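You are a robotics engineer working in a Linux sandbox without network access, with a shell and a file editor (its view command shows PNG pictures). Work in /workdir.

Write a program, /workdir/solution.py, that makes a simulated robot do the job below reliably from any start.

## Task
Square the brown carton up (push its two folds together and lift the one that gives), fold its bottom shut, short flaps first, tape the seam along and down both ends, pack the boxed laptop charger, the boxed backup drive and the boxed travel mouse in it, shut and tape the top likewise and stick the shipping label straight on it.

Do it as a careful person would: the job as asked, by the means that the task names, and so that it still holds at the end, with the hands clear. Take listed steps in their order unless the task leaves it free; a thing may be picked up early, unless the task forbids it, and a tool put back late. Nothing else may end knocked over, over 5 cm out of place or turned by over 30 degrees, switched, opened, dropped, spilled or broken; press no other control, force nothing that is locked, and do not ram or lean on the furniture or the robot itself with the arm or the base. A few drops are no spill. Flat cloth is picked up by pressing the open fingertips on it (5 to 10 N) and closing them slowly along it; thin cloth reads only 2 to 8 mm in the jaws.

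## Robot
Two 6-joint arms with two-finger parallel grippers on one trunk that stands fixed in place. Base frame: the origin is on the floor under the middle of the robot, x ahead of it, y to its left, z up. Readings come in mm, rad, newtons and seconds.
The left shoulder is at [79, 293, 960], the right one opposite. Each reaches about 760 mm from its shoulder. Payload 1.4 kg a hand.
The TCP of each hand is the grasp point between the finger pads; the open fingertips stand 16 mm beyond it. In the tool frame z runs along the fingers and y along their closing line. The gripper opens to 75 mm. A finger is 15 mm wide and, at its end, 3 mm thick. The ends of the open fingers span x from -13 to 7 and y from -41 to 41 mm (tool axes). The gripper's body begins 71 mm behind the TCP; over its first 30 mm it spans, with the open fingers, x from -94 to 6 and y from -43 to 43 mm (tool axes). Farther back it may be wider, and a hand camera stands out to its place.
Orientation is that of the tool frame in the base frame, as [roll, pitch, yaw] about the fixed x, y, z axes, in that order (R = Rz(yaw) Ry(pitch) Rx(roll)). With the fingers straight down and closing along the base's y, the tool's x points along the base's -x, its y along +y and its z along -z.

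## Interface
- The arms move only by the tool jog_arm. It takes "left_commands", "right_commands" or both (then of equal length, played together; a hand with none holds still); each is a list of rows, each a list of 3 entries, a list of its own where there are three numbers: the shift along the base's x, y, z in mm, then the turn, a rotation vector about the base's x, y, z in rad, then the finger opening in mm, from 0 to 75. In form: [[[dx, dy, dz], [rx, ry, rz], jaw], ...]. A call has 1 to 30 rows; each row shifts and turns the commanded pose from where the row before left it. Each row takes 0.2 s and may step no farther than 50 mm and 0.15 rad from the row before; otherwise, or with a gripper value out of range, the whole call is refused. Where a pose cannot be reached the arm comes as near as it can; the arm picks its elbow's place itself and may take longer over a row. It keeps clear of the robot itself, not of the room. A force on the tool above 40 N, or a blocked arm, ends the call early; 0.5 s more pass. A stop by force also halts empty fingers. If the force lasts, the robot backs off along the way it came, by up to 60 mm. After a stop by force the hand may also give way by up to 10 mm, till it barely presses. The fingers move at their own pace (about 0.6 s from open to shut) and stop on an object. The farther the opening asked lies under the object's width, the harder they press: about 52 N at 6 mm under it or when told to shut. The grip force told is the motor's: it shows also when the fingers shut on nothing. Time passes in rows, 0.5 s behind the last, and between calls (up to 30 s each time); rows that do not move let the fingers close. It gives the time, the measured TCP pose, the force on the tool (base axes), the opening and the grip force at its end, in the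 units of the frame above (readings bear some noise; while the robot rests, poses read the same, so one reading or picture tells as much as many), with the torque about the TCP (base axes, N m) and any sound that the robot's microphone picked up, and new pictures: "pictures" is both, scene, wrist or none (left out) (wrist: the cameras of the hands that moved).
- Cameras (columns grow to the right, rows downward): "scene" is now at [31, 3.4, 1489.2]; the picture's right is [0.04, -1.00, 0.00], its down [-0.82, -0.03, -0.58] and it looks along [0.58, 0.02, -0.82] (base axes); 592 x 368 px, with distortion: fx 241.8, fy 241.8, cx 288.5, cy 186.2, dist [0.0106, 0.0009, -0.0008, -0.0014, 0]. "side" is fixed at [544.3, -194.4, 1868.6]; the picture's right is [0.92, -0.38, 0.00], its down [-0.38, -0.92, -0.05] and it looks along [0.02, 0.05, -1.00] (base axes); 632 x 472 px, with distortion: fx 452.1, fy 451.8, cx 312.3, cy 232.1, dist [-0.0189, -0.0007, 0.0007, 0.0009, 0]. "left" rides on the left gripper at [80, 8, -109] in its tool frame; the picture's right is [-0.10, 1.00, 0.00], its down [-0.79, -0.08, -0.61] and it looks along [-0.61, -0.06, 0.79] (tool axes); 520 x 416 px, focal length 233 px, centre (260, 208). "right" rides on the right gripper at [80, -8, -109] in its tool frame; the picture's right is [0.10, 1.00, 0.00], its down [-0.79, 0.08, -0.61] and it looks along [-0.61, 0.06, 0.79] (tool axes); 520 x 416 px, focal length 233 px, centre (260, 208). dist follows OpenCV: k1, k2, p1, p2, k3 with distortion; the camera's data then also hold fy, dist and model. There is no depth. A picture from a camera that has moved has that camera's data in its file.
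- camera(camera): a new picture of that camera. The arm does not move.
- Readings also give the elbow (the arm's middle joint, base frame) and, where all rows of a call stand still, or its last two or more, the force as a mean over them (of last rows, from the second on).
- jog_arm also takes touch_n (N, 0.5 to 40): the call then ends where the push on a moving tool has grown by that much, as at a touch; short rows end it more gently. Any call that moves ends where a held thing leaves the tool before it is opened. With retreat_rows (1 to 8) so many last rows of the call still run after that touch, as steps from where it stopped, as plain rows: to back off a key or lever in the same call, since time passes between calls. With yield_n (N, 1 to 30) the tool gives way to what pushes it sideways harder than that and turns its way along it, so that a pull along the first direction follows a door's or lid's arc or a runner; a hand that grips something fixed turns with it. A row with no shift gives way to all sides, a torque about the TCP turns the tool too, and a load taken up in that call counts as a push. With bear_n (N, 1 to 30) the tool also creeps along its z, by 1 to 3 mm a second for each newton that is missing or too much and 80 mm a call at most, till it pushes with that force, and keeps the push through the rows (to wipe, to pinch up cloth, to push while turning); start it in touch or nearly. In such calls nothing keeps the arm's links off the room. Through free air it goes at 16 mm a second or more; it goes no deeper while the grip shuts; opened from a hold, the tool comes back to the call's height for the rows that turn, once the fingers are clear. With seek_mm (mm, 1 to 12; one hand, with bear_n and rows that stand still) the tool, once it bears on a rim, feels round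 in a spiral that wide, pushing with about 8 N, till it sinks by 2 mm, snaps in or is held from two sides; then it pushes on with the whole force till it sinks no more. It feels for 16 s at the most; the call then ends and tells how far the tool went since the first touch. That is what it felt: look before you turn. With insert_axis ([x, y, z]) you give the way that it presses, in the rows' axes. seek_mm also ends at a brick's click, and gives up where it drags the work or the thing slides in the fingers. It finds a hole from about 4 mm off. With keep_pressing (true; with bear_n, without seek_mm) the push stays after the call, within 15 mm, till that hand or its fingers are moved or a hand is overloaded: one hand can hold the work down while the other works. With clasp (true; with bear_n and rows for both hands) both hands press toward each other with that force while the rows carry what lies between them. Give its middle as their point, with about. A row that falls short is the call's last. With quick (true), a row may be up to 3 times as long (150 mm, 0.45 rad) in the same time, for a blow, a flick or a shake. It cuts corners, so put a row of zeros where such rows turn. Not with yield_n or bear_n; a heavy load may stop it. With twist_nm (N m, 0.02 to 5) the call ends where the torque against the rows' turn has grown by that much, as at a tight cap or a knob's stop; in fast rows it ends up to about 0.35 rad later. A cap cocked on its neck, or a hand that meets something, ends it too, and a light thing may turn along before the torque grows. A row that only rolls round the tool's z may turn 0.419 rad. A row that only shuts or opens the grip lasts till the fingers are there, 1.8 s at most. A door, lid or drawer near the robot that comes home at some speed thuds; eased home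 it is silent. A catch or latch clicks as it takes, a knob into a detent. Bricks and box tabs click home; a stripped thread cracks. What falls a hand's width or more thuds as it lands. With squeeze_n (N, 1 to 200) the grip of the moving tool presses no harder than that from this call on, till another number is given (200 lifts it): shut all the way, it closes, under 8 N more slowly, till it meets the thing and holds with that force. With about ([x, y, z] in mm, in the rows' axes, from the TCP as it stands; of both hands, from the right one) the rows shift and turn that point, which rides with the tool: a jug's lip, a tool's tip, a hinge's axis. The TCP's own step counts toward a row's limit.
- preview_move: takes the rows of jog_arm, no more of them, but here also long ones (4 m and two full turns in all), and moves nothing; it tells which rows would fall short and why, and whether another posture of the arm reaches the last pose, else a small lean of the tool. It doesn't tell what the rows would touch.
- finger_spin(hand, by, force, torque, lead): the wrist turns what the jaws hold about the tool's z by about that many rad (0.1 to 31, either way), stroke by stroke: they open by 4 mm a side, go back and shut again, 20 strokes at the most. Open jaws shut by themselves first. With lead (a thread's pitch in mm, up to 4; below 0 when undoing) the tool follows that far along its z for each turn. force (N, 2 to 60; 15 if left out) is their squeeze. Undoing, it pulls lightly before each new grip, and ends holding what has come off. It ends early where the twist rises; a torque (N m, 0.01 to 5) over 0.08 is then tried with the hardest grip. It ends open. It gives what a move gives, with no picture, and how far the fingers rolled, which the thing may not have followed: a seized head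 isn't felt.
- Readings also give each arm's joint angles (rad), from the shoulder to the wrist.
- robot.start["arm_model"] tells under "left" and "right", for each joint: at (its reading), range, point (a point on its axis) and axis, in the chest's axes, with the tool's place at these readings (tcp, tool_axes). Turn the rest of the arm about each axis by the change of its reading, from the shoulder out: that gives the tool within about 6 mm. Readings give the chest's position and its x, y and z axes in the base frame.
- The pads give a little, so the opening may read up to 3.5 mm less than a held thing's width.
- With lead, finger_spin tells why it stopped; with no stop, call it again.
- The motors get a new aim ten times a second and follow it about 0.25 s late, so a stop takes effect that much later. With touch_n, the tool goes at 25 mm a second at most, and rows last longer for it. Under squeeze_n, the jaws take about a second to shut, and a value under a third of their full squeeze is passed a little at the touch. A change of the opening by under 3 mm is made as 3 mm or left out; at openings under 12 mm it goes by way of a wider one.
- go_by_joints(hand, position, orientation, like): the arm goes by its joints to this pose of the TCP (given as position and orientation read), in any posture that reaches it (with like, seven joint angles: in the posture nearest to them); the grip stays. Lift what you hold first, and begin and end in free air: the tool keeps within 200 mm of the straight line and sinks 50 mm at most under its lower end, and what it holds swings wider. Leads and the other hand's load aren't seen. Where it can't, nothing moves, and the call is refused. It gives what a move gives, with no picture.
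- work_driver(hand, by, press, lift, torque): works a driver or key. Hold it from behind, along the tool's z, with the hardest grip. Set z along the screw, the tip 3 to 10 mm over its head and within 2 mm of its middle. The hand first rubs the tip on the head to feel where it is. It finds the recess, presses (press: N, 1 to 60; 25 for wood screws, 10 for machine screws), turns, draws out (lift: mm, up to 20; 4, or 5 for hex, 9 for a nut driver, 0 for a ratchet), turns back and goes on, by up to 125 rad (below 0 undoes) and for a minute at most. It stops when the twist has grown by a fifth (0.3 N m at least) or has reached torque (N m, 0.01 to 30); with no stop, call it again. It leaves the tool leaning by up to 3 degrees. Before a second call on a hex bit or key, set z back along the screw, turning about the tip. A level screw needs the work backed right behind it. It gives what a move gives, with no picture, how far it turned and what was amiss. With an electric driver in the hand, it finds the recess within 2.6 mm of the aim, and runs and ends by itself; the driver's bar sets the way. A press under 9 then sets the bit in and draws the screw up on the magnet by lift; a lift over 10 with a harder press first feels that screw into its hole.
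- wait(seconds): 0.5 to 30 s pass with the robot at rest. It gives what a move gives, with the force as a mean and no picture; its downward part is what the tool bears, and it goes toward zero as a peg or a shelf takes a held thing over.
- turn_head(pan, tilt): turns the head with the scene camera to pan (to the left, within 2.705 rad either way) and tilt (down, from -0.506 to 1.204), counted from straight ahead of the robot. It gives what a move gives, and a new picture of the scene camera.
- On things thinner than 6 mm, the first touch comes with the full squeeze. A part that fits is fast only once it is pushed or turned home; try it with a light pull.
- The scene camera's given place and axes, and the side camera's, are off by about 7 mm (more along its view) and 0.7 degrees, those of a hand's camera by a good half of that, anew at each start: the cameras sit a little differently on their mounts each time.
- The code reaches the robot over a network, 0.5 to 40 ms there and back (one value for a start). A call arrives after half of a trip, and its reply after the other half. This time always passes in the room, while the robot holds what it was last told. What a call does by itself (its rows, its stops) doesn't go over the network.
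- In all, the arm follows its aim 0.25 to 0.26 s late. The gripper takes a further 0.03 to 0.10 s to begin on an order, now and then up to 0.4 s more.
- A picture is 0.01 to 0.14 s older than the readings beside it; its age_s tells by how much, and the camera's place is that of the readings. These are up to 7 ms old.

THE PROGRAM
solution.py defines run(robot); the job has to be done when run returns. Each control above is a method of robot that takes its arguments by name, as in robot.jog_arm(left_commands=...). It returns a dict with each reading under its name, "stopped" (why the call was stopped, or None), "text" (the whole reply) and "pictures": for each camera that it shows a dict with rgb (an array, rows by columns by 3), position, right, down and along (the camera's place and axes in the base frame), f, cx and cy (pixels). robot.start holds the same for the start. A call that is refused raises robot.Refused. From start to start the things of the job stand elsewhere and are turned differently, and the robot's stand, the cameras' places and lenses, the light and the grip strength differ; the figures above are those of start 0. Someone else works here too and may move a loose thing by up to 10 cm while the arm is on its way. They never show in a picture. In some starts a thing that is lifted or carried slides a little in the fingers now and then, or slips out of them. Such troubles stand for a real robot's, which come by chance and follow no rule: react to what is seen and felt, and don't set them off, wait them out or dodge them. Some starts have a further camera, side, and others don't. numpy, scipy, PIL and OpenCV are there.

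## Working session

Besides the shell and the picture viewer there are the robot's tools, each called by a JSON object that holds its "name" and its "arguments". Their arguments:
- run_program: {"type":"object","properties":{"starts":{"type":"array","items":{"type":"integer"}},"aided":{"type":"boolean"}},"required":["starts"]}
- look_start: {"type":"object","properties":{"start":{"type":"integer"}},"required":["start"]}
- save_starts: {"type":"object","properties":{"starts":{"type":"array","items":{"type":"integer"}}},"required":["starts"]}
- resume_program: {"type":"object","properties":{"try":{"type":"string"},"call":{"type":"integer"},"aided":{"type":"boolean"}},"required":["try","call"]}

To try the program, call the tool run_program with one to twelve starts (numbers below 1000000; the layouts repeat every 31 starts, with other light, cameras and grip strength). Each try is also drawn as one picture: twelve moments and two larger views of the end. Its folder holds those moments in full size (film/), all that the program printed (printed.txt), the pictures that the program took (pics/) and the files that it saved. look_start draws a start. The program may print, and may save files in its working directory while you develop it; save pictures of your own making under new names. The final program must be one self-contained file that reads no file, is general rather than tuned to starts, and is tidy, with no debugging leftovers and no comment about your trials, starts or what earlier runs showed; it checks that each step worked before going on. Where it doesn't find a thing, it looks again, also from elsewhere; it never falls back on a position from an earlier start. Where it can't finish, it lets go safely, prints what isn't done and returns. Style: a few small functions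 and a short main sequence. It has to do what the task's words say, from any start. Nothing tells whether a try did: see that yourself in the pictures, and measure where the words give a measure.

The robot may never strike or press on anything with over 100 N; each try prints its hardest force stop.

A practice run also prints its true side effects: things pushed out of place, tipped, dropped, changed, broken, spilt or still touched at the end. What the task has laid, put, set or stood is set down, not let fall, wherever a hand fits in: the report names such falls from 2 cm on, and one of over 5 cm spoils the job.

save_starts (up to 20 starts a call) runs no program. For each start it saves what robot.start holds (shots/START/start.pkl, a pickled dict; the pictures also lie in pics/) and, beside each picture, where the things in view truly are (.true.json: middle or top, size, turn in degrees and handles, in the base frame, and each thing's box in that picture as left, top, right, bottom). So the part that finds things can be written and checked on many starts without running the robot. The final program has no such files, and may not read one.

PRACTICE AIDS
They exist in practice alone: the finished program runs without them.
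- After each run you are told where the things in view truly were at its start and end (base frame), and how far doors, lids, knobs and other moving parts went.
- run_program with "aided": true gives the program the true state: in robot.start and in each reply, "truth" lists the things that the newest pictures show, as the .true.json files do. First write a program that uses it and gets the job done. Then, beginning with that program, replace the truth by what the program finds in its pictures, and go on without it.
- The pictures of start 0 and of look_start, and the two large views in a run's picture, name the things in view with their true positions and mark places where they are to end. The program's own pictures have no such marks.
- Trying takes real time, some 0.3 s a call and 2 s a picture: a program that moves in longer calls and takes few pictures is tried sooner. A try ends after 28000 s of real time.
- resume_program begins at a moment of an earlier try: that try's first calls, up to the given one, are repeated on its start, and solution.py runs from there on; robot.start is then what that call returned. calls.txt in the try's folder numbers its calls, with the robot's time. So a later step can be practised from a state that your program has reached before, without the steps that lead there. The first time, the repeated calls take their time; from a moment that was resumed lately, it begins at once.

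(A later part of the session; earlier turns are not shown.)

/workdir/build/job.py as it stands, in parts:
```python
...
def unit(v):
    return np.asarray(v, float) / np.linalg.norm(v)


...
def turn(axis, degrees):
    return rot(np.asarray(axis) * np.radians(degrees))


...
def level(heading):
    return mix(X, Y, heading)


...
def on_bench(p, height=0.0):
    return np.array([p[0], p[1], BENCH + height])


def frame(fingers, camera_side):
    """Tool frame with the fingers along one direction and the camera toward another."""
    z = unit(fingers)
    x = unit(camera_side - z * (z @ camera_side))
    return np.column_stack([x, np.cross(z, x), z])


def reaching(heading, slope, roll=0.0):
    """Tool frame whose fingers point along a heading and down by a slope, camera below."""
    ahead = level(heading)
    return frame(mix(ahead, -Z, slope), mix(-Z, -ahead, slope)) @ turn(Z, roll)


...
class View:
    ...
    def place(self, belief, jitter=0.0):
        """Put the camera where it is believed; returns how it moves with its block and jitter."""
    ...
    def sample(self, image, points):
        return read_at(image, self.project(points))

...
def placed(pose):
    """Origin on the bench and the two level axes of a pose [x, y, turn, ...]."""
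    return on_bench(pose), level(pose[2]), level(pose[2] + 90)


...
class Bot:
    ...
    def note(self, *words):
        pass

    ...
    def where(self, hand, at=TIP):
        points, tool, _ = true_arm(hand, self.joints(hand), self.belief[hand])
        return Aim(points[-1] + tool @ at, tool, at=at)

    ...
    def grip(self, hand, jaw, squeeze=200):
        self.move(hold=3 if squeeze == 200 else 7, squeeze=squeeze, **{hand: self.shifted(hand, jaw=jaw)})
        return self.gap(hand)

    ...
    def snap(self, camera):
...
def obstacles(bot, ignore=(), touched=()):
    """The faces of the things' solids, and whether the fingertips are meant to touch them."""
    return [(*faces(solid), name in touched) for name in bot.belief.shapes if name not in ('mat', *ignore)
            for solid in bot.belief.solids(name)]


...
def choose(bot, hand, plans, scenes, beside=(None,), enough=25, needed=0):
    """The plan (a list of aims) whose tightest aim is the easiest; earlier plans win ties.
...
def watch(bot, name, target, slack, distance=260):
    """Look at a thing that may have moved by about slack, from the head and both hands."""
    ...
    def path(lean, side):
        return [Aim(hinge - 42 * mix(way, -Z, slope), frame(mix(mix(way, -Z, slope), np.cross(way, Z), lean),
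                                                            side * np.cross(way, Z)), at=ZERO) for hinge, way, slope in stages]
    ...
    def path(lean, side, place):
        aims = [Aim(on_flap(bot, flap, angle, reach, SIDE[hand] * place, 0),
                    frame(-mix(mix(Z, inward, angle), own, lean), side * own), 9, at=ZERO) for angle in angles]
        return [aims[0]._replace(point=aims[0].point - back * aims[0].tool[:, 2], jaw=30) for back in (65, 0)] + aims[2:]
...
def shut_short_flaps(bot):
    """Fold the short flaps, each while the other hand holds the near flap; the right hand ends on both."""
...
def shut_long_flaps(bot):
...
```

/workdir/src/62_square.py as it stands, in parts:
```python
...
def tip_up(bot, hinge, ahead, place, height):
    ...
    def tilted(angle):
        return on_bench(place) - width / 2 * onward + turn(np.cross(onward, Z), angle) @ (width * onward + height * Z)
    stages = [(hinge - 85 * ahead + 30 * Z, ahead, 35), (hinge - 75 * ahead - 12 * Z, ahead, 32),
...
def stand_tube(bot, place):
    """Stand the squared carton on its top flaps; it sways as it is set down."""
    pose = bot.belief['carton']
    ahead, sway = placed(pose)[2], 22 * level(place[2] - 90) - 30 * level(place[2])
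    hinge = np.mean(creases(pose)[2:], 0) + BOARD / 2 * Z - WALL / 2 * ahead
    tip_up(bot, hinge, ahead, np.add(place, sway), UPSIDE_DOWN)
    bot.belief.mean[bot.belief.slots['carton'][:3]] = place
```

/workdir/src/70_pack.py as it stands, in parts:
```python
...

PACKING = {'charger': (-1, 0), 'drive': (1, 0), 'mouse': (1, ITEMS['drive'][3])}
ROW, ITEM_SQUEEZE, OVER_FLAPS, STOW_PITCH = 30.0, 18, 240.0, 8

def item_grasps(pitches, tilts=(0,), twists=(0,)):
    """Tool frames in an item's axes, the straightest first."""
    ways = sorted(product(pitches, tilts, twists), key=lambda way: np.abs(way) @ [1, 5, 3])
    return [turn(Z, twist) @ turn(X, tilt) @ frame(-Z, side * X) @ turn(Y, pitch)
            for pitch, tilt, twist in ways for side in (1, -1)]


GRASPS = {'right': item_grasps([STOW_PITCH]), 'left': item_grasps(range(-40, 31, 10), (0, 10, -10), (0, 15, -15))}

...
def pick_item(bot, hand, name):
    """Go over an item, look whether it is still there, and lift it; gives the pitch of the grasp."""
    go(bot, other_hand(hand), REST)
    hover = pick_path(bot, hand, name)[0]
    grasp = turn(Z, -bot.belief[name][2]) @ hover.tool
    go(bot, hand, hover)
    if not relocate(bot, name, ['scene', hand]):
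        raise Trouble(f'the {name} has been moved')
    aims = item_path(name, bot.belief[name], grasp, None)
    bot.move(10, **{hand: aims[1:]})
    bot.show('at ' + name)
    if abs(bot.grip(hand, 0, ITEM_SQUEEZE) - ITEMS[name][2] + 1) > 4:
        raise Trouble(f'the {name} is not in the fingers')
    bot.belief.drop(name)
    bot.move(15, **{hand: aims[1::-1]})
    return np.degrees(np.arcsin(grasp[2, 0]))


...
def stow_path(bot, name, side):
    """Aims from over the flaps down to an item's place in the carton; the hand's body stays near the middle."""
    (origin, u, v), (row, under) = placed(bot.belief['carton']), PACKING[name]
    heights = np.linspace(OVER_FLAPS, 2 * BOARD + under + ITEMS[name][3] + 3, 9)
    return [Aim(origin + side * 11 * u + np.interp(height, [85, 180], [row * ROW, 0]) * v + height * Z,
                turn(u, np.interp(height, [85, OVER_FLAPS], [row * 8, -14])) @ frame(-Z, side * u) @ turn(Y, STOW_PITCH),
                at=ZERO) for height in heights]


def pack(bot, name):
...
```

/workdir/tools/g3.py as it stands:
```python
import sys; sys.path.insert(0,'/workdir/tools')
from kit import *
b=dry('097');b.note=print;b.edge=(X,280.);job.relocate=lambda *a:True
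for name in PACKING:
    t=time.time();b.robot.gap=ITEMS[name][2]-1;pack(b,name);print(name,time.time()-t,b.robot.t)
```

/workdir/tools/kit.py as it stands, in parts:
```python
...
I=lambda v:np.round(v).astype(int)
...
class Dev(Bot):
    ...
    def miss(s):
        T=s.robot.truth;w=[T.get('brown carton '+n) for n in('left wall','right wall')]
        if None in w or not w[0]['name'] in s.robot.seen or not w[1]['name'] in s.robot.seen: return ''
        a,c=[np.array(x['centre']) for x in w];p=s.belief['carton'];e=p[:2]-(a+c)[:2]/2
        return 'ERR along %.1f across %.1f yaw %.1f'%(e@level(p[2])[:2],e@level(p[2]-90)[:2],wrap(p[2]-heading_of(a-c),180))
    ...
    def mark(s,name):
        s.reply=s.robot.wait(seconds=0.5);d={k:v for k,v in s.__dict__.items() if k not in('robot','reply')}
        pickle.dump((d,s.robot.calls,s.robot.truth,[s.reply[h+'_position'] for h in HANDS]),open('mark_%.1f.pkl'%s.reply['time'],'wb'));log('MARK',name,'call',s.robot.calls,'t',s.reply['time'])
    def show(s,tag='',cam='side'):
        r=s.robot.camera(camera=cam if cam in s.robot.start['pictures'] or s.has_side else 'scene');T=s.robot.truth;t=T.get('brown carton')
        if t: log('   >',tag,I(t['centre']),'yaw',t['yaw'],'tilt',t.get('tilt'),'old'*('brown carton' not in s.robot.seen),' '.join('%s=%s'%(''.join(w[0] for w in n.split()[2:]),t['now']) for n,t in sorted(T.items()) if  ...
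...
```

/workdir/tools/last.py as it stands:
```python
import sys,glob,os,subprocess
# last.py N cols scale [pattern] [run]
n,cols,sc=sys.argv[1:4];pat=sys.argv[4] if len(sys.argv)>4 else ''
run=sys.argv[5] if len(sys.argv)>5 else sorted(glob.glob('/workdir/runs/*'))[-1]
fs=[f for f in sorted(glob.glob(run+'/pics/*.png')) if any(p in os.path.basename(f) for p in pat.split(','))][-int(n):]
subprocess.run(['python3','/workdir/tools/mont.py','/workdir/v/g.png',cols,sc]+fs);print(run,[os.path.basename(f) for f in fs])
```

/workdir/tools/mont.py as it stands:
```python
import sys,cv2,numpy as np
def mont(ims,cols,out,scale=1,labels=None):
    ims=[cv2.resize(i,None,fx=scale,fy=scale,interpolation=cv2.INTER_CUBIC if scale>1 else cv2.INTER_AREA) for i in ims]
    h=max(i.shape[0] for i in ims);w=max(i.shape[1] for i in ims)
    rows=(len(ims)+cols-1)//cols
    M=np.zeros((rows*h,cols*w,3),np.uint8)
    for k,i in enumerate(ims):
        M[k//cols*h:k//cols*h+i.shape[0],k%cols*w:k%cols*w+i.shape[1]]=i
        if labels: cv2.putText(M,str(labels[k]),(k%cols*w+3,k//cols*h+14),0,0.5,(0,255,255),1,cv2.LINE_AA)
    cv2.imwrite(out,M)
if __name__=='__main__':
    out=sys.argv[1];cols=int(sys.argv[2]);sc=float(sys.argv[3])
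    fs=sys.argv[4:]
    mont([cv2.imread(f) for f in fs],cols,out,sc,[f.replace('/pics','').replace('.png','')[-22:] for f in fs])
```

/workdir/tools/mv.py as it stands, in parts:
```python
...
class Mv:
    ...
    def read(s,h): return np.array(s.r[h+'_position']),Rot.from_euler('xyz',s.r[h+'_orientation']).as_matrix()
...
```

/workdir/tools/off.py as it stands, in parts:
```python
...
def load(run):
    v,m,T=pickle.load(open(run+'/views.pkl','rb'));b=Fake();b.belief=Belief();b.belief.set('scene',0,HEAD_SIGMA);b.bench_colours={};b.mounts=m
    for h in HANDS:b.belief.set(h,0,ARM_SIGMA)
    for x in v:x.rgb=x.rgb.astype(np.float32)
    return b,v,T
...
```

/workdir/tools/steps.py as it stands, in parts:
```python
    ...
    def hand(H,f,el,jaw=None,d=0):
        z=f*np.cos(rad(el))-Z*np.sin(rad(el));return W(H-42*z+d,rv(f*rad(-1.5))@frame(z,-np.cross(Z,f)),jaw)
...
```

```bash
cd /workdir && grep -v "^go:" runs/098_start1/log.txt | cut -c1-150 | head -90; python3 tools/last.py 15 5 0.45 side
```

```text
   # ease right -116 (63, 82, 180)
   # ease left 16 (0, 90, 117)
   # relocate charger True 0.47 0.61 [349.3 184.5  62.8] [349.2 184.4  62.8]
pick_item:1482 671 l [346 186 779] e [-3  1  4] [-1  0  1] F [0 0 2] g75 
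   > at charger [ 471 -130  787] yaw -50.0 tilt 90  bbf=90.1 fbf=90.1 ftf=-5.3 lbf=89.8 lw=88.1 rbf=89.8 
pick_item:1484 675 l [347 186 778] e [-3  1  3] [0 0 0] F [-1  0  0] g54 
pick_item:1487 677 l [345 185 848] e [-4  1 -2] [0 0 0] F [-1  0 -3] g54 
   # spot (380, 60, 150) 18
   # way left 0 -17 -16
put_item:1494 682 l [379  60 812] e [-1  0  5] [ 0  0 -1] F [ 0  1 -2] g54 
put_item:1495 684 l [379  60 780] e [-1  0  5] [ 0  0 -1] F [ 0  0 -2] g54 
   > put charger [ 471 -130  787] yaw -50.0 tilt 90  bbf=90.1 fbf=90.1 ftf=-5.3 lbf=89.8 lw=88.1 rbf=89.8 
put_item:1499 686 l [379  60 780] e [-1  0  5] [ 0  0 -1] F [-2  1  0] g63 
put_item:1500 687 l [378  62 849] e [-2  2 -1] [0 0 0] F [ 0  0 -1] g63 
   # ease right 16 (150, 82, 180)
   # relocate charger True 0.74 0.85 [380.  60. 150.] [380.8  59.6 149.3]
pick_item:1482 701 r [380  56 778] e [-1 -4  3] [0 0 1] F [-1  1  1] g74 
   > at charger [ 471 -130  787] yaw -50.0 tilt 90  bbf=90.1 fbf=90.1 ftf=-5.3 lbf=89.8 lw=88.1 rbf=89.8 
pick_item:1484 704 r [381  58 775] e [ 0 -2  0] [0 0 0] F [1 1 2] g54 
pick_item:1487 706 r [382  52 842] e [-4 -4 -8] [0 1 0] F [ 0  1 -3] g54 
   # way right 1 -15 -14
   # fit 0.4488517745302714 [ 414.4 -182.7  130.1    1.5    0.1    0.7    1.7   -5. ] ERR along -1.8 across -0.4 yaw 0.3 1
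put_item:1494 717 r [ 425 -160  807] e [-5 -5 -2] [0 0 1] F [ 0  0 -2] g54 
put_item:1495 719 r [ 426 -159  784] e [-4 -5  0] [0 0 0] F [-1  0  1] g54 
   > put charger [ 471 -130  787] yaw -50.0 tilt 90  bbf=90.1 fbf=90.1 ftf=-5.3 lbf=89.8 lw=88.1 rbf=89.8 
put_item:1499 721 r [ 426 -157  783] e [-4 -2 -1] [0 0 0] F [-2 -1  1] g63 
put_item:1500 725 r [ 406 -175  973] e [-2 -1 -7] [0 0 0] F [0 0 1] g63 
   > packed charger [ 472 -129  787] yaw -50.0 tilt 90  bbf=90.1 fbf=90.1 ftf=-5.3 lbf=89.8 lw=88.1 
MARK packed charger call 400 t 725.6
   # ease right -95 (58, 82, 180)
   # ease left 16 (0, 90, 122)
   # relocate drive True 0.49 0.39 [489.1 130.7  58.1] [486.4 128.3  58.6]
pick_item:1482 739 l [484 130 774] e [-2  1  9] [0 0 0] F [-1  0  1] g75 
   > at drive [ 472 -129  787] yaw -50.0 tilt 90  bbf=90.1 fbf=90.1 ftf=-5.3 lbf=89.8 lw=88.1 rbf=89.8 
pick_item:1484 743 l [485 128 772] e [-1  0  7] [0 0 0] F [1 0 2] g51 
pick_item:1487 745 l [485 128 839] e [-1  0 -1] [0 0 0] F [-1  0 -2] g51 
   # spot (380, 60, 150) 18
   # way left 0 -27 -26
put_item:1494 750 l [379  58 805] e [-1 -2  8] [0 0 0] F [0 0 0] g51 
put_item:1495 752 l [377  60 773] e [-3  0  8] [0 0 0] F [0 0 3] g51 
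   > put drive [ 472 -129  787] yaw -50.0 tilt 90  bbf=90.1 fbf=90.1 ftf=-5.3 lbf=89.8 lw=88.1 rbf=89.8 
put_item:1499 754 l [379  59 771] e [-1 -1  6] [0 0 0] F [-1  1  1] g60 
put_item:1500 756 l [380  60 840] e [0 0 0] [0 0 0] F [ 1 -1  0] g60 
   # ease right 16 (150, 82, 180)
   # relocate drive True 0.54 0.54 [380.  60. 150.] [376.5  62.2 149. ]
pick_item:1482 769 r [375  60 768] e [-1 -2  3] [0 0 1] F [1 0 1] g75 
   > at drive [ 472 -129  787] yaw -50.0 tilt 90  bbf=90.1 fbf=90.1 ftf=-5.3 lbf=89.8 lw=88.1 rbf=89.8 
pick_item:1484 773 r [376  61 764] e [ 0 -1 -1] [0 0 0] F [0 0 0] g51 
pick_item:1487 775 r [380  58 833] e [-2 -1 -6] [0 0 0] F [-1  1 -2] g51 
   # way right 1 -20 -19
   # fit 0.4553014553014553 [ 415.6 -183.1  130.4    2.1    1.6    0.8    2.    -3.6] ERR along -3.0 across -0.5 yaw 0.1 1
put_item:1494 785 r [ 384 -197  801] e [-1 -2  1] [0 0 1] F [-1  0  0] g51 
put_item:1495 787 r [ 387 -196  787] e [ 2 -1 13] [ 1 -1  1] F [-5 -3 12] g51 
   > put drive [ 472 -131  787] yaw -50.0 tilt 90  bbf=90.1 fbf=90.1 ftf=-5.3 lbf=89.7 lw=88.1 rbf=89.7 
put_item:1499 789 r [ 394 -195  783] e [ 8 -1  9] [ 1 -3  1] F [-2 -2  9] g60 
put_item:1500 793 r [ 408 -178  976] e [ 0 -3 -4] [-1  0  0] F [2 0 1] g60 
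   > packed drive [ 472 -132  787] yaw -51.0 tilt 90  bbf=90.0 fbf=90.0 ftf=-5.3 lbf=89.7 lw=88.1 
MARK packed drive call 434 t 793.9
   # ease right -113 (33, 82, 180)
   # ease left 16 (0, 90, -33)
   # relocate mouse True 0.36 0.51 [401.  322.   32.9] [399.5 321.   33.2]
pick_item:1482 806 l [399 321 783] e [-1  0  6] [ 0  0 -1] F [0 0 1] g75 
   > at mouse [ 472 -132  787] yaw -51.0 tilt 90  lw=88.1 
pick_item:1484 809 l [399 321 782] e [0 0 5] [ 0  0 -1] F [-1  0  0] g55 
pick_item:1487 811 l [398 322 852] e [-1  1  0] [ 0  0 -1] F [ 1  1 -2] g55 
   # spot (360, 80, 120) 18
   # way left 0 -2 -1
put_item:1494 817 l [357  79 816] e [-3 -1  7] [0 0 0] F [0 0 0] g55 
put_item:1495 819 l [358  78 783] e [-2 -2  6] [0 0 0] F [0 0 0] g55 
   > put mouse [ 472 -132  787] yaw -51.0 tilt 90  bbf=90.0 fbf=90.0 ftf=-5.3 lbf=89.7 lw=88.1 rbf=89.7 
put_item:1499 821 l [358  77 782] e [-2 -3  5] [0 0 0] F [-1  1  0] g64 
put_item:1500 822 l [358  79 852] e [-2 -1  0] [0 0 0] F [ 0 -1 -1] g64 
   # ease right 16 (120, 82, -180)
   # relocate mouse True 0.42 0.41 [360.  80. 120.] [360.5  75.5 122.5]
pick_item:1482 837 r [358  70 775] e [-3 -5 -2] [-1  0  0] F [-1 -2  1] g75 
   > at mouse [ 472 -132  787] yaw -51.0 tilt 90  bbf=90.0 fbf=90.0 ftf=-5.3 lbf=89.7 lw=88.1 rbf=89.7 
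pick_item:1484 840 r [360  73 775] e [-1 -3 -2] [0 0 0] F [-1 -1  1] g55 
pick_item:1487 842 r [363  68 843] e [-1 -2 -9] [-1  0  0] F [ 1  0 -1] g55 
   # way right 1 -22 -21
   # fit 0.4792079207920792 [ 415.1 -185.5  129.9    1.9    1.7   -0.8   -1.1   -4.5] ERR along -2.6 across -0.8 yaw 0.6 1
put_item:1494 852 r [ 385 -196  832] e [-1 -1  1] [1 0 1] F [-1  0  0] g55 
put_item:1495 854 r [ 383 -198  809] e [-2 -2 -1] [0 0 1] F [0 0 0] g55 
   > put mouse [ 472 -134  787] yaw -51.0 tilt 90  bbf=90.0 btf=-1.6 fbf=90.0 ftf=-5.3 lbf=89.7 lw=88.1 rbf=89.7 
put_item:1499 855 r [ 384 -197  809] e [-2  0 -1] [0 0 1] F [-1  0  0] g64 
put_item:1500 859 r [ 407 -180  974] e [-1 -3 -6] [-1  0  0] F [ 0  0 -1] g64 
   > packed mouse [ 470 -137  787] yaw -52.0 tilt 90  bbf=90.0 fbf=90.0 ftf=-5.3 lbf=89.7 lw=88.0 
MARK packed mouse call 469 t 860.1
/workdir/runs/098_start1 ['424_side.png', '430_side.png', '438_side.png', '448_side.png', '451_side.png', '458_side.png', '464_side.png', '472_side.png', '482_side.png', '485_side.png', '492_side.png', '498_side.png', '507_side.png', '517_side.png', '520_side.png']
```

View /workdir/v/g.png

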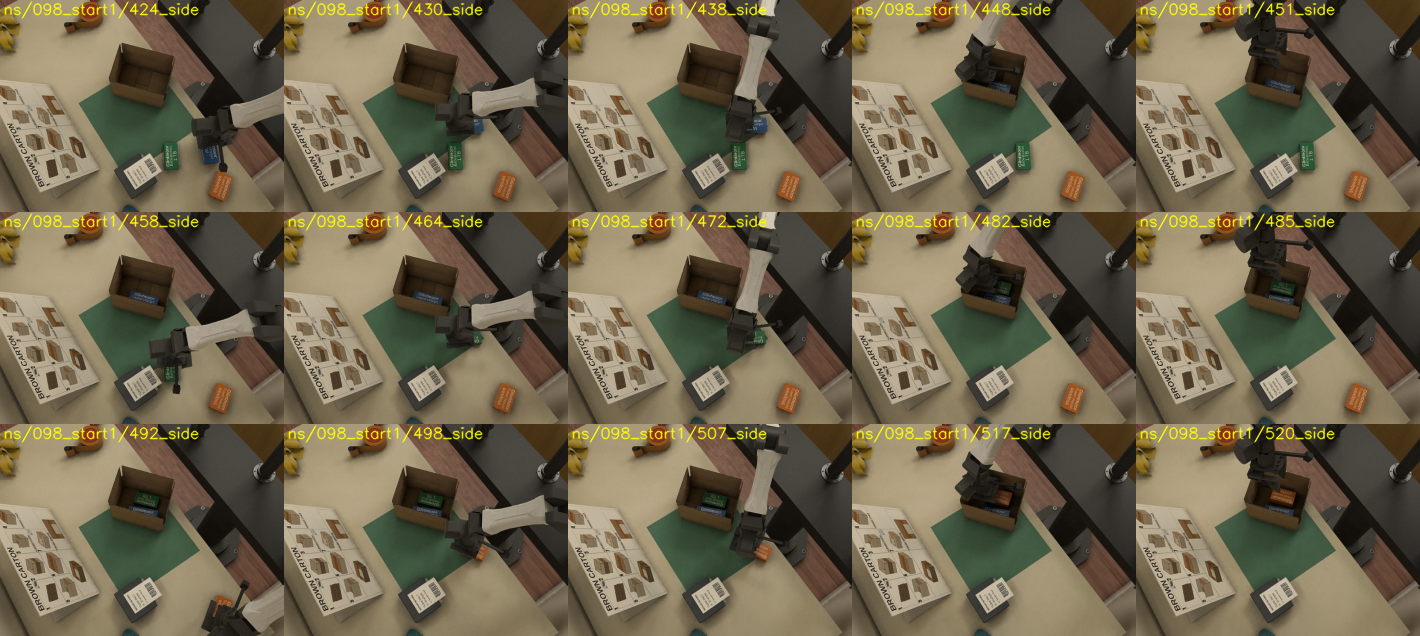

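```bash
cd /workdir && python3 - <<'EOF'
import cv2,sys
sys.path.insert(0,'tools')
from mont import mont
ims=[cv2.convertScaleAbs(cv2.imread('runs/098_start1/pics/%d_side.png'%k)[60:250,200:400],alpha=2.0) for k in(448,482,517)]
mont(ims,3,'v/g.png',2.3)
EOF
```

```text
(no output)
```

View /workdir/v/g.png

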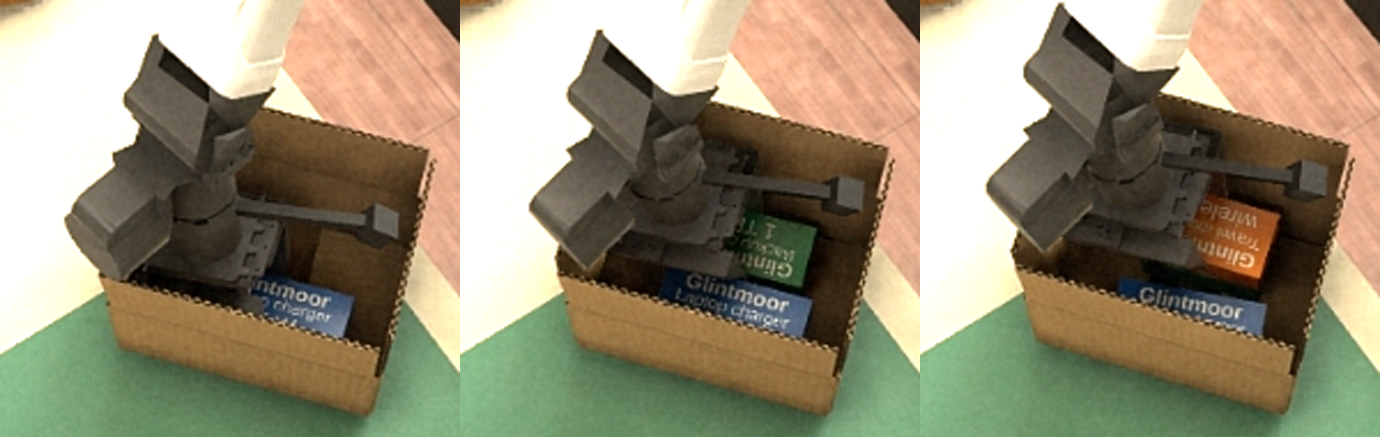

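```bash
cd /workdir && python3 - <<'EOF'
p='src/70_pack.py';s=open(p).read()
s=s.replace("PACKING = {'charger': (-1, 0), 'drive': (1, 0), 'mouse': (1, ITEMS['drive'][3])}","PACKING = {'charger': (1, 0), 'drive': (-1, 0), 'mouse': (-1, ITEMS['drive'][3])}")
s=s.replace("ROW, ITEM_SQUEEZE, OVER_FLAPS, STOW_PITCH = 30.0, 18, 240.0, 8","ROW, ITEM_SQUEEZE, OVER_FLAPS = 30.0, 18, 240.0")
s=s.replace("item_grasps([STOW_PITCH])","item_grasps([0])")
s=s.replace("side * 11 * u","side * 2 * u").replace("[row * 8, -14])) @ frame(-Z, side * u) @ turn(Y, STOW_PITCH),\n                at=ZERO) for height in heights]","[row * 6, -16])) @ frame(-Z, side * u), at=ZERO)\n            for height in heights]")
s=s.replace("    bot.show('at ' + name)\n","")
open(p,'w').write(s)
p='src/62_square.py';s=open(p).read()
s=s.replace("return on_bench(place) - width / 2 * onward +","return on_bench(place) + (26 - width / 2) * onward +")
s=s.replace("placed(pose)[2], 22 * level(place[2] - 90) - 30 * level(place[2])","placed(pose)[2], -30 * level(place[2])")
open(p,'w').write(s)
EOF
tools/sol <<'EOF'
b.edge=(X,280.)
for name in PACKING:
    pack(b,name)
b.note(watch(b,'carton',on_bench(b.belief['carton'],90),[8,8,4,1,4,4,4,4])[1],b.belief['carton'],b.miss());b.mark('packed')
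shut_short_flaps(b);shut_long_flaps(b);b.mark('top shut')
EOF
python3 tools/g3.py | grep -v way
```

```text
ease right -86 (0, 90, -63)
ease left 16 (0, 90, 117)
spot (360, 80, 120) 18
ease right 16 (0, 90, 60)
fit 0.6 [ 415.2 -182.4  129.9    1.7    0.3    1.3    0.4   -4.4]  1
charger 0.3516209125518799 57.0
ease right -96 (0, 90, 122)
ease left 16 (0, 90, 122)
spot (360, 80, 120) 18
ease right 16 (0, 90, 60)
fit 0.6 [ 415.2 -182.4  129.9    1.7    0.3    1.3    0.4   -4.4]  1
drive 0.3535642623901367 119.3
ease right -148 (0, 90, 147)
ease left 16 (0, 90, -33)
spot (360, 80, 120) 18
ease right 16 (0, 90, 60)
fit 0.6 [ 415.2 -182.4  129.9    1.7    0.3    1.3    0.4   -4.4]  1
mouse 0.3051025867462158 177.70000000000002
```

{"name": "resume_program", "arguments": {"try": "097_start1", "call": 366, "aided": true}}

```text
start 1: the program ran to its end; ended at 945 s after 143 calls; force stops 0; side effects: carton left top is still touched; carton right top is still touched; picture: runs/099_start1/film.png
truly, at the start (base frame, mm): brown carton middle [450.0, -115.0, 742.0], turned -90.0 degrees; boxed laptop charger middle [350.0, 186.0, 757.0], turned 62.0 degrees; brown carton inside top [410.0, -115.0, 818.0], turned -90.0 degrees; boxed backup drive middle [489.0, 132.0, 752.0], turned -122.0 degrees; boxed travel mouse middle [402.0, 323.0, 758.0], turned 32.0 degrees; shipping label middle [614.0, 120.0, 815.0], turned -90.0 degrees; brown carton left bottom flap middle [370.0, -85.0, 748.0], turned to 0.0 degrees (shut 90.0, open 0.0); brown carton front bottom flap middle [366.0, -115.0, 742.0], turned to 0.0 degrees (shut 90.0, open 0.0); brown carton left wall middle [450.0, -85.0, 748.0], turned to 2.0 degrees (shut 90.0, open 0.0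); brown carton back bottom flap middle [366.0, -265.0, 751.0], turned to 0.0 degrees (shut 90.0, open 0.0); brown carton back wall middle [450.0, -265.0, 751.0], turned to 178.0 degrees (shut 90.0, open 0.0); brown carton left top flap middle [530.0, -85.0, 748.0], turned to 0.0 degrees (shut 90.0, open 0.0); brown carton front top flap middle [534.0, -115.0, 742.0], turned to 0.0 degrees (shut 90.0, open 0.0); brown carton back top flap middle [534.0, -265.0, 751.0], turned to 0.0 degrees (shut 90.0, open 0.0); label feeder middle [640.0, 120.0, 777.0], turned -90.0 degrees
truly, at the end (base frame, mm): brown carton middle [466.0, -138.0, 787.0], turned -50.0 degrees; boxed laptop charger middle [388.0, -202.0, 775.0], turned 128.0 degrees; boxed travel mouse middle [429.0, -168.0, 789.0], turned -51.0 degrees; shipping label middle [614.0, 120.0, 815.0], turned -90.0 degrees; brown carton back top flap middle [350.0, -242.0, 871.0], turned to -2.0 degrees (shut 90.0, open 0.0); brown carton back wall middle [351.0, -241.0, 787.0], turned to 92.0 degrees (shut 90.0, open 0.0); brown carton right top flap middle [452.0, -243.0, 829.0], turned to 90.7 degrees (shut 90.0, open 0.0); brown carton left top flap middle [365.0, -136.0, 829.0], turned to 90.7 degrees (shut 90.0, open 0.0); brown carton right wall middle [477.0, -271.0, 787.0], turned to 88.0 degrees (shut 90.0, open 0.0); brown carton right bottom flap middle [452.0, -243.0, 745.0], turned to 89.7 degrees (shut 90.0, open 0.0); brown carton front top flap middle [469.0, -135.0, 871.0], turned to -7.3 degrees (shut 90.0, open 0.0); brown carton left wall middle [340.0, -108.0, 787.0], turned to 88.0 degrees (shut 90.0, open 0.0); red tape gun middle [395.0, -614.0, 769.0], turned 31.0 degrees; label feeder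 middle [640.0, 120.0, 777.0], turned -90.0 degrees
truly, parts that move: brown carton left bottom flap turns from 90 (shut) to 0 (open) degrees: 0 at the start, 0 to 89.8 on the way, 89.7 at the end; brown carton front bottom flap turns from 90 (shut) to 0 (open) degrees: 0 at the start, 0 to 90.1 on the way, 90 at the end; brown carton left wall turns from 90 (shut) to 0 (open) degrees: 2 at the start, 2 to 88.1 on the way, 88 at the end; brown carton back bottom flap turns from 90 (shut) to 0 (open) degrees: 0 at the start, 0 to 90.1 on the way, 90 at the end; brown carton back wall turns from 90 (shut) to 0 (open) degrees: 178 at the start, 91.9 to 178 on the way, 92 at the end; brown carton left top flap turns from 90 (shut) to 0 (open) degrees: 0 at the start, 0 to 90.7 on the way, 90.7 at the end; brown carton front top flap turns from 90 (shut) to 0 (open) degrees: 0 at the start, -12.8 to 0 on the way, -7.3 at the end; brown carton back top flap turns from 90 (shut) to 0 (open) degrees: 0 at the start, -8.3 to 1 on the way, -2 at the end
```

```bash
cd /workdir && grep -v "^go:" runs/099_start1/log.txt | grep -v "pick_item\|# way\|relocate" | cut -c1-140 | head -120
```

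```text
   # ease right -86 (0, 90, -63)
   # ease left 16 (0, 90, 117)
   # spot (360, 80, 120) 18
put_item:1493 681 l [357  81 811] e [-3  1  4] [ 0  0 -1] F [ 0  1 -2] g54 
put_item:1494 683 l [359  79 779] e [-1 -1  4] [ 0  0 -1] F [ 0  0 -2] g54 
   > put charger [ 471 -130  787] yaw -50.0 tilt 90  bbf=90.1 fbf=90.1 ftf=-5.3 lbf=89.8 lw=88.1 rbf=89.8 
put_item:1498 685 l [360  80 779] e [0 0 4] [ 0  0 -1] F [-1  1  0] g63 
put_item:1499 686 l [359  82 849] e [-1  2 -1] [0 0 0] F [ 0  1 -1] g63 
   # ease right 16 (0, 90, 60)
   # fit 0.472289156626506 [ 414.6 -183.5  130.7    2.9   -1.4    2.4    2.8   -4.4] ERR along -2.6 across -0.8 yaw 0.8 1
put_item:1493 716 r [ 388 -204  810] e [-3 -3  1] [0 0 0] F [-1  0 -1] g54 
put_item:1494 718 r [ 388 -203  786] e [-2 -2  2] [0 0 1] F [ 0  0 -1] g54 
   > put charger [ 466 -133  787] yaw -50.0 tilt 90  bbf=90.1 fbf=90.1 lbf=89.8 lw=88.1 rbf=89.8 
put_item:1498 720 r [ 388 -203  785] e [-2 -1  1] [0 0 0] F [0 0 0] g63 
put_item:1499 724 r [ 412 -183  976] e [-1 -1 -4] [-1  0  0] F [0 1 0] g63 
   # ease right -96 (0, 90, 122)
   # ease left 16 (0, 90, 122)
   # spot (360, 80, 120) 18
put_item:1493 747 l [359  79 804] e [-1 -1  7] [ 0  0 -1] F [1 0 0] g51 
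put_item:1494 749 l [358  80 773] e [-2  0  8] [ 0  0 -1] F [ 0 -1  4] g51 
   > put drive [ 463 -136  787] yaw -50.0 tilt 90  bbf=90.1 fbf=90.1 ftf=-5.3 lbf=89.8 lw=88.1 rbf=89.8 
put_item:1498 751 l [359  81 771] e [-1  1  6] [0 0 0] F [-1  1  1] g60 
put_item:1499 752 l [360  79 841] e [ 0 -1  1] [0 0 0] F [ 0 -1  0] g60 
   # ease right 16 (0, 90, 60)
   # fit 0.45537757437070936 [ 406.9 -190.2  130.7    2.5   -1.3    2.     0.1   -4.3] ERR along -3.0 across -1.4 yaw 0.6 1
put_item:1493 786 r [ 422 -171  807] e [-6 -2  7] [0 1 1] F [ 0 -1 14] g51 
put_item:1494 788 r [ 433 -160  793] e [ 5  9 19] [ 3 -2  0] F [-4 -3 28] g54 
   > put drive [ 463 -136  787] yaw -50.0 tilt 90  bbf=90.0 fbf=90.0 ftf=-12.8 lbf=89.7 lw=88.1 rbf=89.7 
put_item:1498 789 r [ 427 -164  780] e [-1  5  6] [2 0 0] F [-1 -1 11] g60 
put_item:1499 793 r [ 407 -191  977] e [ 1 -3 -3] [-1  0  0] F [ 0  1 -1] g60 
   # ease right -148 (0, 90, 147)
   # ease left 16 (0, 90, -33)
   # spot (360, 80, 120) 18
put_item:1493 816 l [358  78 815] e [-2 -2  6] [0 0 0] F [-1 -1  0] g55 
put_item:1494 818 l [359  78 783] e [-1 -2  6] [0 0 0] F [0 0 1] g55 
   > put mouse [ 467 -132  787] yaw -50.0 tilt 90  bbf=90.0 fbf=90.0 ftf=-6.9 lbf=89.7 lw=88.1 rbf=89.7 
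put_item:1498 820 l [358  78 782] e [-2 -2  5] [0 0 0] F [0 0 1] g64 
put_item:1499 821 l [360  78 852] e [ 0 -2  0] [0 0 1] F [-1  0  0] g64 
   # ease right 16 (0, 90, 60)
   # fit 0.4988344988344988 [ 411.7 -186.9  130.8    2.8   -1.9    2.     0.3   -5.8] ERR along -3.6 across -1.0 yaw 0.5 1
put_item:1493 851 r [ 425 -168  831] e [-7 -1  0] [0 0 0] F [-2 -1  0] g55 
put_item:1494 853 r [ 430 -167  811] e [-3 -1  1] [0 0 1] F [-1  0  0] g55 
   > put mouse [ 467 -132  787] yaw -50.0 tilt 90  bbf=90.0 fbf=90.0 ftf=-6.9 lbf=89.7 lw=88.1 rbf=89.7 
put_item:1498 855 r [ 431 -166  811] e [-2  0  1] [0 0 0] F [-1  0  1] g64 
put_item:1499 859 r [ 410 -186  977] e [ 0 -1 -3] [0 0 0] F [ 1 -1  0] g64 
   # ease left 25 (-79, 55, 0)
   # ease right 25 (43, 55, 0)
watch:902 873 l [ 386  -49 1055] e [ 1 -1  6] [ 0 -1  1] F [-1  1 -1] g75 
watch:902 873 r [ 307 -285 1048] e [-2 -2 -1] [0 0 0] F [-1  1 -1] g75 
   # 0.6822995461422088 [ 409.6 -186.8  130.7    2.1    0.2    1.1   -0.7   -8.9] ERR along -2.4 across -0.7 yaw 0.3
MARK packed call 466 t 874.1
   # ease left 14 (-49, 40, 1)
   # fit 0.46 [ 409.6 -185.9  130.5    2.7   -1.2    0.8   -0.1   -5.8] ERR along -1.8 across -0.1 yaw 0.1
pinch_fla:1146 885 l [ 297 -171  904] e [-1  3  4] [1 0 1] F [0 2 0] g30 
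pinch_fla:1147 886 l [ 298 -172  905] e [0 3 6] [0 0 1] F [-1  1  2] g2 
pinch_fla:1149 887 l [ 296 -172  905] e [-2  2  5] [0 0 0] F [-1  1 10] g2 
shut_shor:1214 889 l [ 292 -181  905] e [ 0 -1  6] [0 0 0] F [ 1 -1  5] g2 
   # ease right 9 (91, 65, 45)
shut_shor:1221 898 r [ 398 -267  835] e [-13  -3   2] [0 2 0] F [-1  0  3] g0 
   > right [ 467 -137  787] yaw -50.0 tilt 90  bbf=90.0 btf=-8.1 ftf=-7.3 lbf=89.7 lw=88.0 rbf=89.7 rtf=85.0 
shut_shor:1223 900 r [ 444 -306  902] e [ 0 -3  0] [-1  0  0] F [-1  0  0] g0 
withdraw:1156 901 l [ 291 -181  905] e [-1 -1  6] [0 0 0] F [-1  2  0] g30 
withdraw:1158 903 l [ 259 -153  940] e [ 2 -4  3] [0 0 0] F [ 1 -2  0] g30 
   > free [ 467 -137  787] yaw -50.0 tilt 90  bbf=90.0 btf=-1.9 ftf=-7.3 lbf=89.7 lw=88.0 rbf=89.7 rtf=41.7 
   # ease right 14 (-45, 65, 5)
   # fit 0.47 [ 410.7 -190.2  131.1    2.2   -0.4   55.2   -2.1   -6.3] ERR along -2.4 across -0.5 yaw 1.2
pinch_fla:1146 917 r [ 404 -310  893] e [-6 -2  0] [0 0 0] F [0 0 1] g30 
pinch_fla:1147 918 r [ 406 -309  892] e [-3 -1  0] [0 0 0] F [-1  0  0] g2 
pinch_fla:1149 919 r [ 406 -309  893] e [-3 -1  0] [0 0 0] F [-2  0  2] g2 
shut_shor:1228 920 r [ 403 -312  892] e [-3 -1  0] [0 0 0] F [ 0  1 11] g2 
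   # ease left 20 (-49, 40, -90)
   # fit 0.35 [ 410.2 -190.5  130.6    2.     0.7   52.8   -8.4   -5.4] ERR along -1.8 across 0.6 yaw 0.6
press_fla:1197 931 l [ 347 -173  846] e [ 2 -6 13] [-2 -1  0] F [ 1 -2  5] g0 
   > left [ 466 -138  787] yaw -50.0 tilt 90  bbf=90.0 btf=-6.8 ftf=-7.3 lbf=89.7 ltf=74.5 lw=88.0 rbf=89.7 rtf=41.7 
withdraw:1156 932 r [ 401 -312  891] e [-4  0 -1] [0 1 0] F [-1  0 -1] g30 
withdraw:1158 934 r [ 384 -296  944] e [ 0  1 -2] [0 0 1] F [ 0  0 -1] g30 
   # ease right 11 (41, 75, 0)
   # fit 0.47 [ 409.9 -190.8  130.3    2.1   74.1   39.7   -2.3   -6.6] ERR along -1.9 across 0.2 yaw 0.3
press_fla:1197 942 r [ 407 -245  831] e [-4 -2  0] [0 1 1] F [ 0 -2  5] g75 
   > right [ 466 -138  787] yaw -50.0 tilt 90  btf=-2.0 ftf=-7.3 ltf=90.5 lw=88.0 rbf=89.7 rtf=90.6 
withdraw:1158 944 l [ 317 -135  907] e [ 1 -4  6] [ 0  0 -1] F [ 2 -1 -1] g0 
   > covered [ 466 -138  787] yaw -50.0 tilt 90  btf=-2.0 ftf=-7.3 ltf=90.7 lw=88.0 rbf=89.7 rtf=90.7 
   # ease left -4 (-53, 30, -8)
FAILED Trouble('the left hand finds no room') [('run', 9), ('shut_long_flaps', 1243), ('pinch_flap', 1142)]
   >  [ 466 -138  787] yaw -50.0 tilt 90  btf=-2.0 ftf=-7.3 ltf=90.7 lw=88.0 rbf=89.7 rtf=90.7 
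```

```bash
cd /workdir && ls runs/099_start1/pics | grep side | head -20 | tr '\n' ' '; python3 - <<'EOF'
import cv2,sys,glob
sys.path.insert(0,'tools')
from mont import mont
fs=sorted(glob.glob('runs/099_start1/pics/*_side.png'))[-11:]
ims=[cv2.convertScaleAbs(cv2.imread(f)[60:250,200:400],alpha=2.0) for f in fs[:6]]
mont(ims,3,'v/g.png',2.1,[f[-12:] for f in fs])
EOF
```

```text
430_side.json 430_side.png 447_side.json 447_side.png 460_side.json 460_side.png 478_side.json 478_side.png 491_side.json 491_side.png 508_side.json 508_side.png 531_side.json 531_side.png 536_side.json 536_side.png 551_side.json 551_side.png 559_side.json 559_side.png 
```

View /workdir/v/g.png

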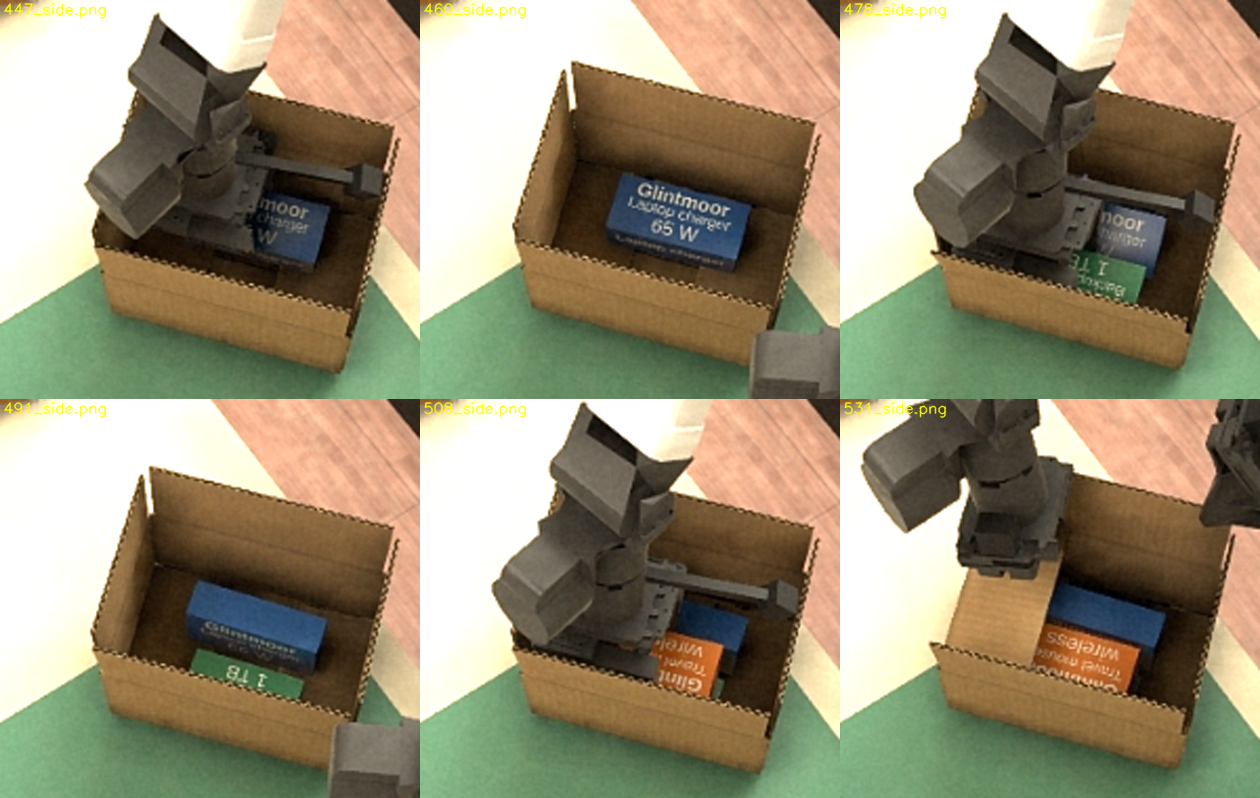

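```bash
cd /workdir && tools/sol <<'EOF'
for h in HANDS: go(b,h,REST)
out=[]
for roll in(0,90,180):
    tool=reaching(30,60,roll-90);R=Aim(np.array([400,-60,1000.]),tool,54,at=ZERO)
    go(b,'right',R)
    mid=R.point-50*tool[:,2]
    d=np.cross(tool[:,2],level(30));d=unit(d)*np.sign(d[1])
    def plans():
        for r in range(0,360,15):
            for s in(0,15,-15):
                look=turn(np.cross(d,Z),s)@-d;cam=frame(look,turn(look,r)@Z)
                t=cam@frame([-.61,0,.79],X).T
                yield [Aim(mid+230*d,t,75,at=np.array([80,8,-109.]))]
    if not roll:go(b,'left',choose(b,'left',plans(),[obstacles(b)],[R],10)[0])
    for jaw in(54,):
        b.grip('right',jaw);v=b.snap('left');w=b.where('right',ZERO);out.append((v,w,jaw))
pickle.dump(out,open('hand.pkl','wb'))
EOF
```

```text
(no output)
```

{"name": "resume_program", "arguments": {"try": "097_start1", "call": 366, "aided": true}}

```text
start 1: the program ran to its end; ended at 674 s after 4 calls; force stops 0; side effects: none; picture: runs/100_start1/film.png
truly, at the start (base frame, mm): brown carton middle [450.0, -115.0, 742.0], turned -90.0 degrees; boxed laptop charger middle [350.0, 186.0, 757.0], turned 62.0 degrees; brown carton inside top [410.0, -115.0, 818.0], turned -90.0 degrees; boxed backup drive middle [489.0, 132.0, 752.0], turned -122.0 degrees; boxed travel mouse middle [402.0, 323.0, 758.0], turned 32.0 degrees; shipping label middle [614.0, 120.0, 815.0], turned -90.0 degrees; brown carton left bottom flap middle [370.0, -85.0, 748.0], turned to 0.0 degrees (shut 90.0, open 0.0); brown carton front bottom flap middle [366.0, -115.0, 742.0], turned to 0.0 degrees (shut 90.0, open 0.0); brown carton left wall middle [450.0, -85.0, 748.0], turned to 2.0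 degrees (shut 90.0, open 0.0); brown carton back bottom flap middle [366.0, -265.0, 751.0], turned to 0.0 degrees (shut 90.0, open 0.0); brown carton back wall middle [450.0, -265.0, 751.0], turned to 178.0 degrees (shut 90.0, open 0.0); brown carton left top flap middle [530.0, -85.0, 748.0], turned to 0.0 degrees (shut 90.0, open 0.0); brown carton front top flap middle [534.0, -115.0, 742.0], turned to 0.0 degrees (shut 90.0, open 0.0); brown carton back top flap middle [534.0, -265.0, 751.0], turned to 0.0 degrees (shut 90.0, open 0.0); label feeder middle [640.0, 120.0, 777.0], turned -90.0 degrees
truly, at the end (base frame, mm): brown carton middle [471.0, -130.0, 787.0], turned -50.0 degrees; boxed laptop charger middle [350.0, 186.0, 757.0], turned 62.0 degrees; brown carton inside top [412.0, -179.0, 748.0], turned -50.0 degrees; boxed backup drive middle [489.0, 132.0, 752.0], turned -122.0 degrees; boxed travel mouse middle [402.0, 323.0, 758.0], turned 32.0 degrees; shipping label middle [614.0, 120.0, 815.0], turned -90.0 degrees; brown carton left top flap middle [345.0, -99.0, 867.0], turned to -0.0 degrees (shut 90.0, open 0.0); brown carton front top flap middle [474.0, -127.0, 871.0], turned to -5.3 degrees (shut 90.0, open 0.0); brown carton back top flap middle [357.0, -231.0, 871.0], turned to 1.0 degrees (shut 90.0, open 0.0); brown carton left wall middle [345.0, -99.0, 787.0], turned to 88.1 degrees (shut 90.0, open 0.0); brown carton right top flap middle [483.0, -262.0, 867.0], turned to 0.2 degrees (shut 90.0, open 0.0); brown carton left bottom flap middle [371.0, -127.0, 745.0], turned to 89.8 degrees (shut 90.0, open 0.0); brown carton back wall middle [357.0, -232.0, 787.0], turned to 91.9 degrees (shut 90.0, open 0.0); brown carton front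 bottom flap middle [442.0, -154.0, 742.0], turned to 90.1 degrees (shut 90.0, open 0.0); brown carton back bottom flap middle [386.0, -207.0, 742.0], turned to 90.1 degrees (shut 90.0, open 0.0); brown carton right wall middle [482.0, -263.0, 787.0], turned to 88.1 degrees (shut 90.0, open 0.0)
truly, parts that move: brown carton left bottom flap turns from 90 (shut) to 0 (open) degrees: 0 at the start, 0 to 89.8 on the way, 89.8 at the end; brown carton front bottom flap turns from 90 (shut) to 0 (open) degrees: 0 at the start, 0 to 90.1 on the way, 90.1 at the end; brown carton left wall turns from 90 (shut) to 0 (open) degrees: 2 at the start, 2 to 88.1 on the way, 88.1 at the end; brown carton back bottom flap turns from 90 (shut) to 0 (open) degrees: 0 at the start, 0 to 90.1 on the way, 90.1 at the end; brown carton back wall turns from 90 (shut) to 0 (open) degrees: 178 at the start, 91.9 to 178 on the way, 91.9 at the end; brown carton left top flap turns from 90 (shut) to 0 (open) degrees: 0 at the start, 0 to 0 on the way, -0 at the end; brown carton front top flap turns from 90 (shut) to 0 (open) degrees: 0 at the start, -5.3 to 0 on the way, -5.3 at the end; brown carton back top flap turns from 90 (shut) to 0 (open) degrees: 0 at the start, 0 to 1 on the way, 1 at the end
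```

```bash
cd /workdir && tail -5 runs/100_start1/log.txt | cut -c1-200; cat > tools/h1.py <<'EOF'
import sys; sys.path.insert(0,'/workdir/tools')
from kit import *
from mont import mont
ims=[]
for k,(v,w,jaw) in enumerate(pickle.load(open('/workdir/runs/100_start1/hand.pkl','rb'))):
    e=w.tool.T@(v.eye-w.point);print(I(e))
    a,z=np.meshgrid(np.arange(-120,120,.5),np.arange(-220,40,.5))
    P=np.dstack([0*a-3,a,z]) if abs(e[0])>abs(e[1]) else np.dstack([a,0*a,z])
    im=cv2.convertScaleAbs(v.sample(v.rgb,w.point+P@w.tool.T)[...,::-1],alpha=2.2)
    for g in range(-100,101,20):cv2.line(im,((g+120)*2,0),((g+120)*2,520),(0,0,255) if g==0 else(255,200,0),1)
    for g in range(-220,41,20):cv2.line(im,(0,(g+220)*2),(20,(g+220)*2),(0,0,255) if g==0 else(255,200,0),1)
    ims.append(im)
mont(ims,3,'/workdir/v/g.png',1)
EOF
python3 tools/h1.py
```

```text
go:826 669 r [ 436 -301 1334] e [-4 -1 -4] [-1  1  1] F [-1  0 -2] g74 
go:826 674 r [ 400  -59 1002] e [0 1 2] [1 0 0] F [0 0 0] g54 
   # ease left -1 (-96, 3, -111)
FAILED Trouble('the left hand finds no room') [('run', 18), ('choose', 782)]
   >  [ 471 -130  787] yaw -50.0 tilt 90  bbf=90.1 fbf=90.1 ftf=-5.3 lbf=89.8 lw=88.1 Traceback (most recent call last):
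  File "/workdir/tools/h1.py", line 5, in <module>
    for k,(v,w,jaw) in enumerate(pickle.load(open('/workdir/runs/100_start1/hand.pkl','rb'))):
                                             ~~~~^^^^^^^^^^^^^^^^^^^^^^^^^^^^^^^^^^^^^^^^^^
FileNotFoundError: [Errno 2] No such file or directory: '/workdir/runs/100_start1/hand.pkl'
```

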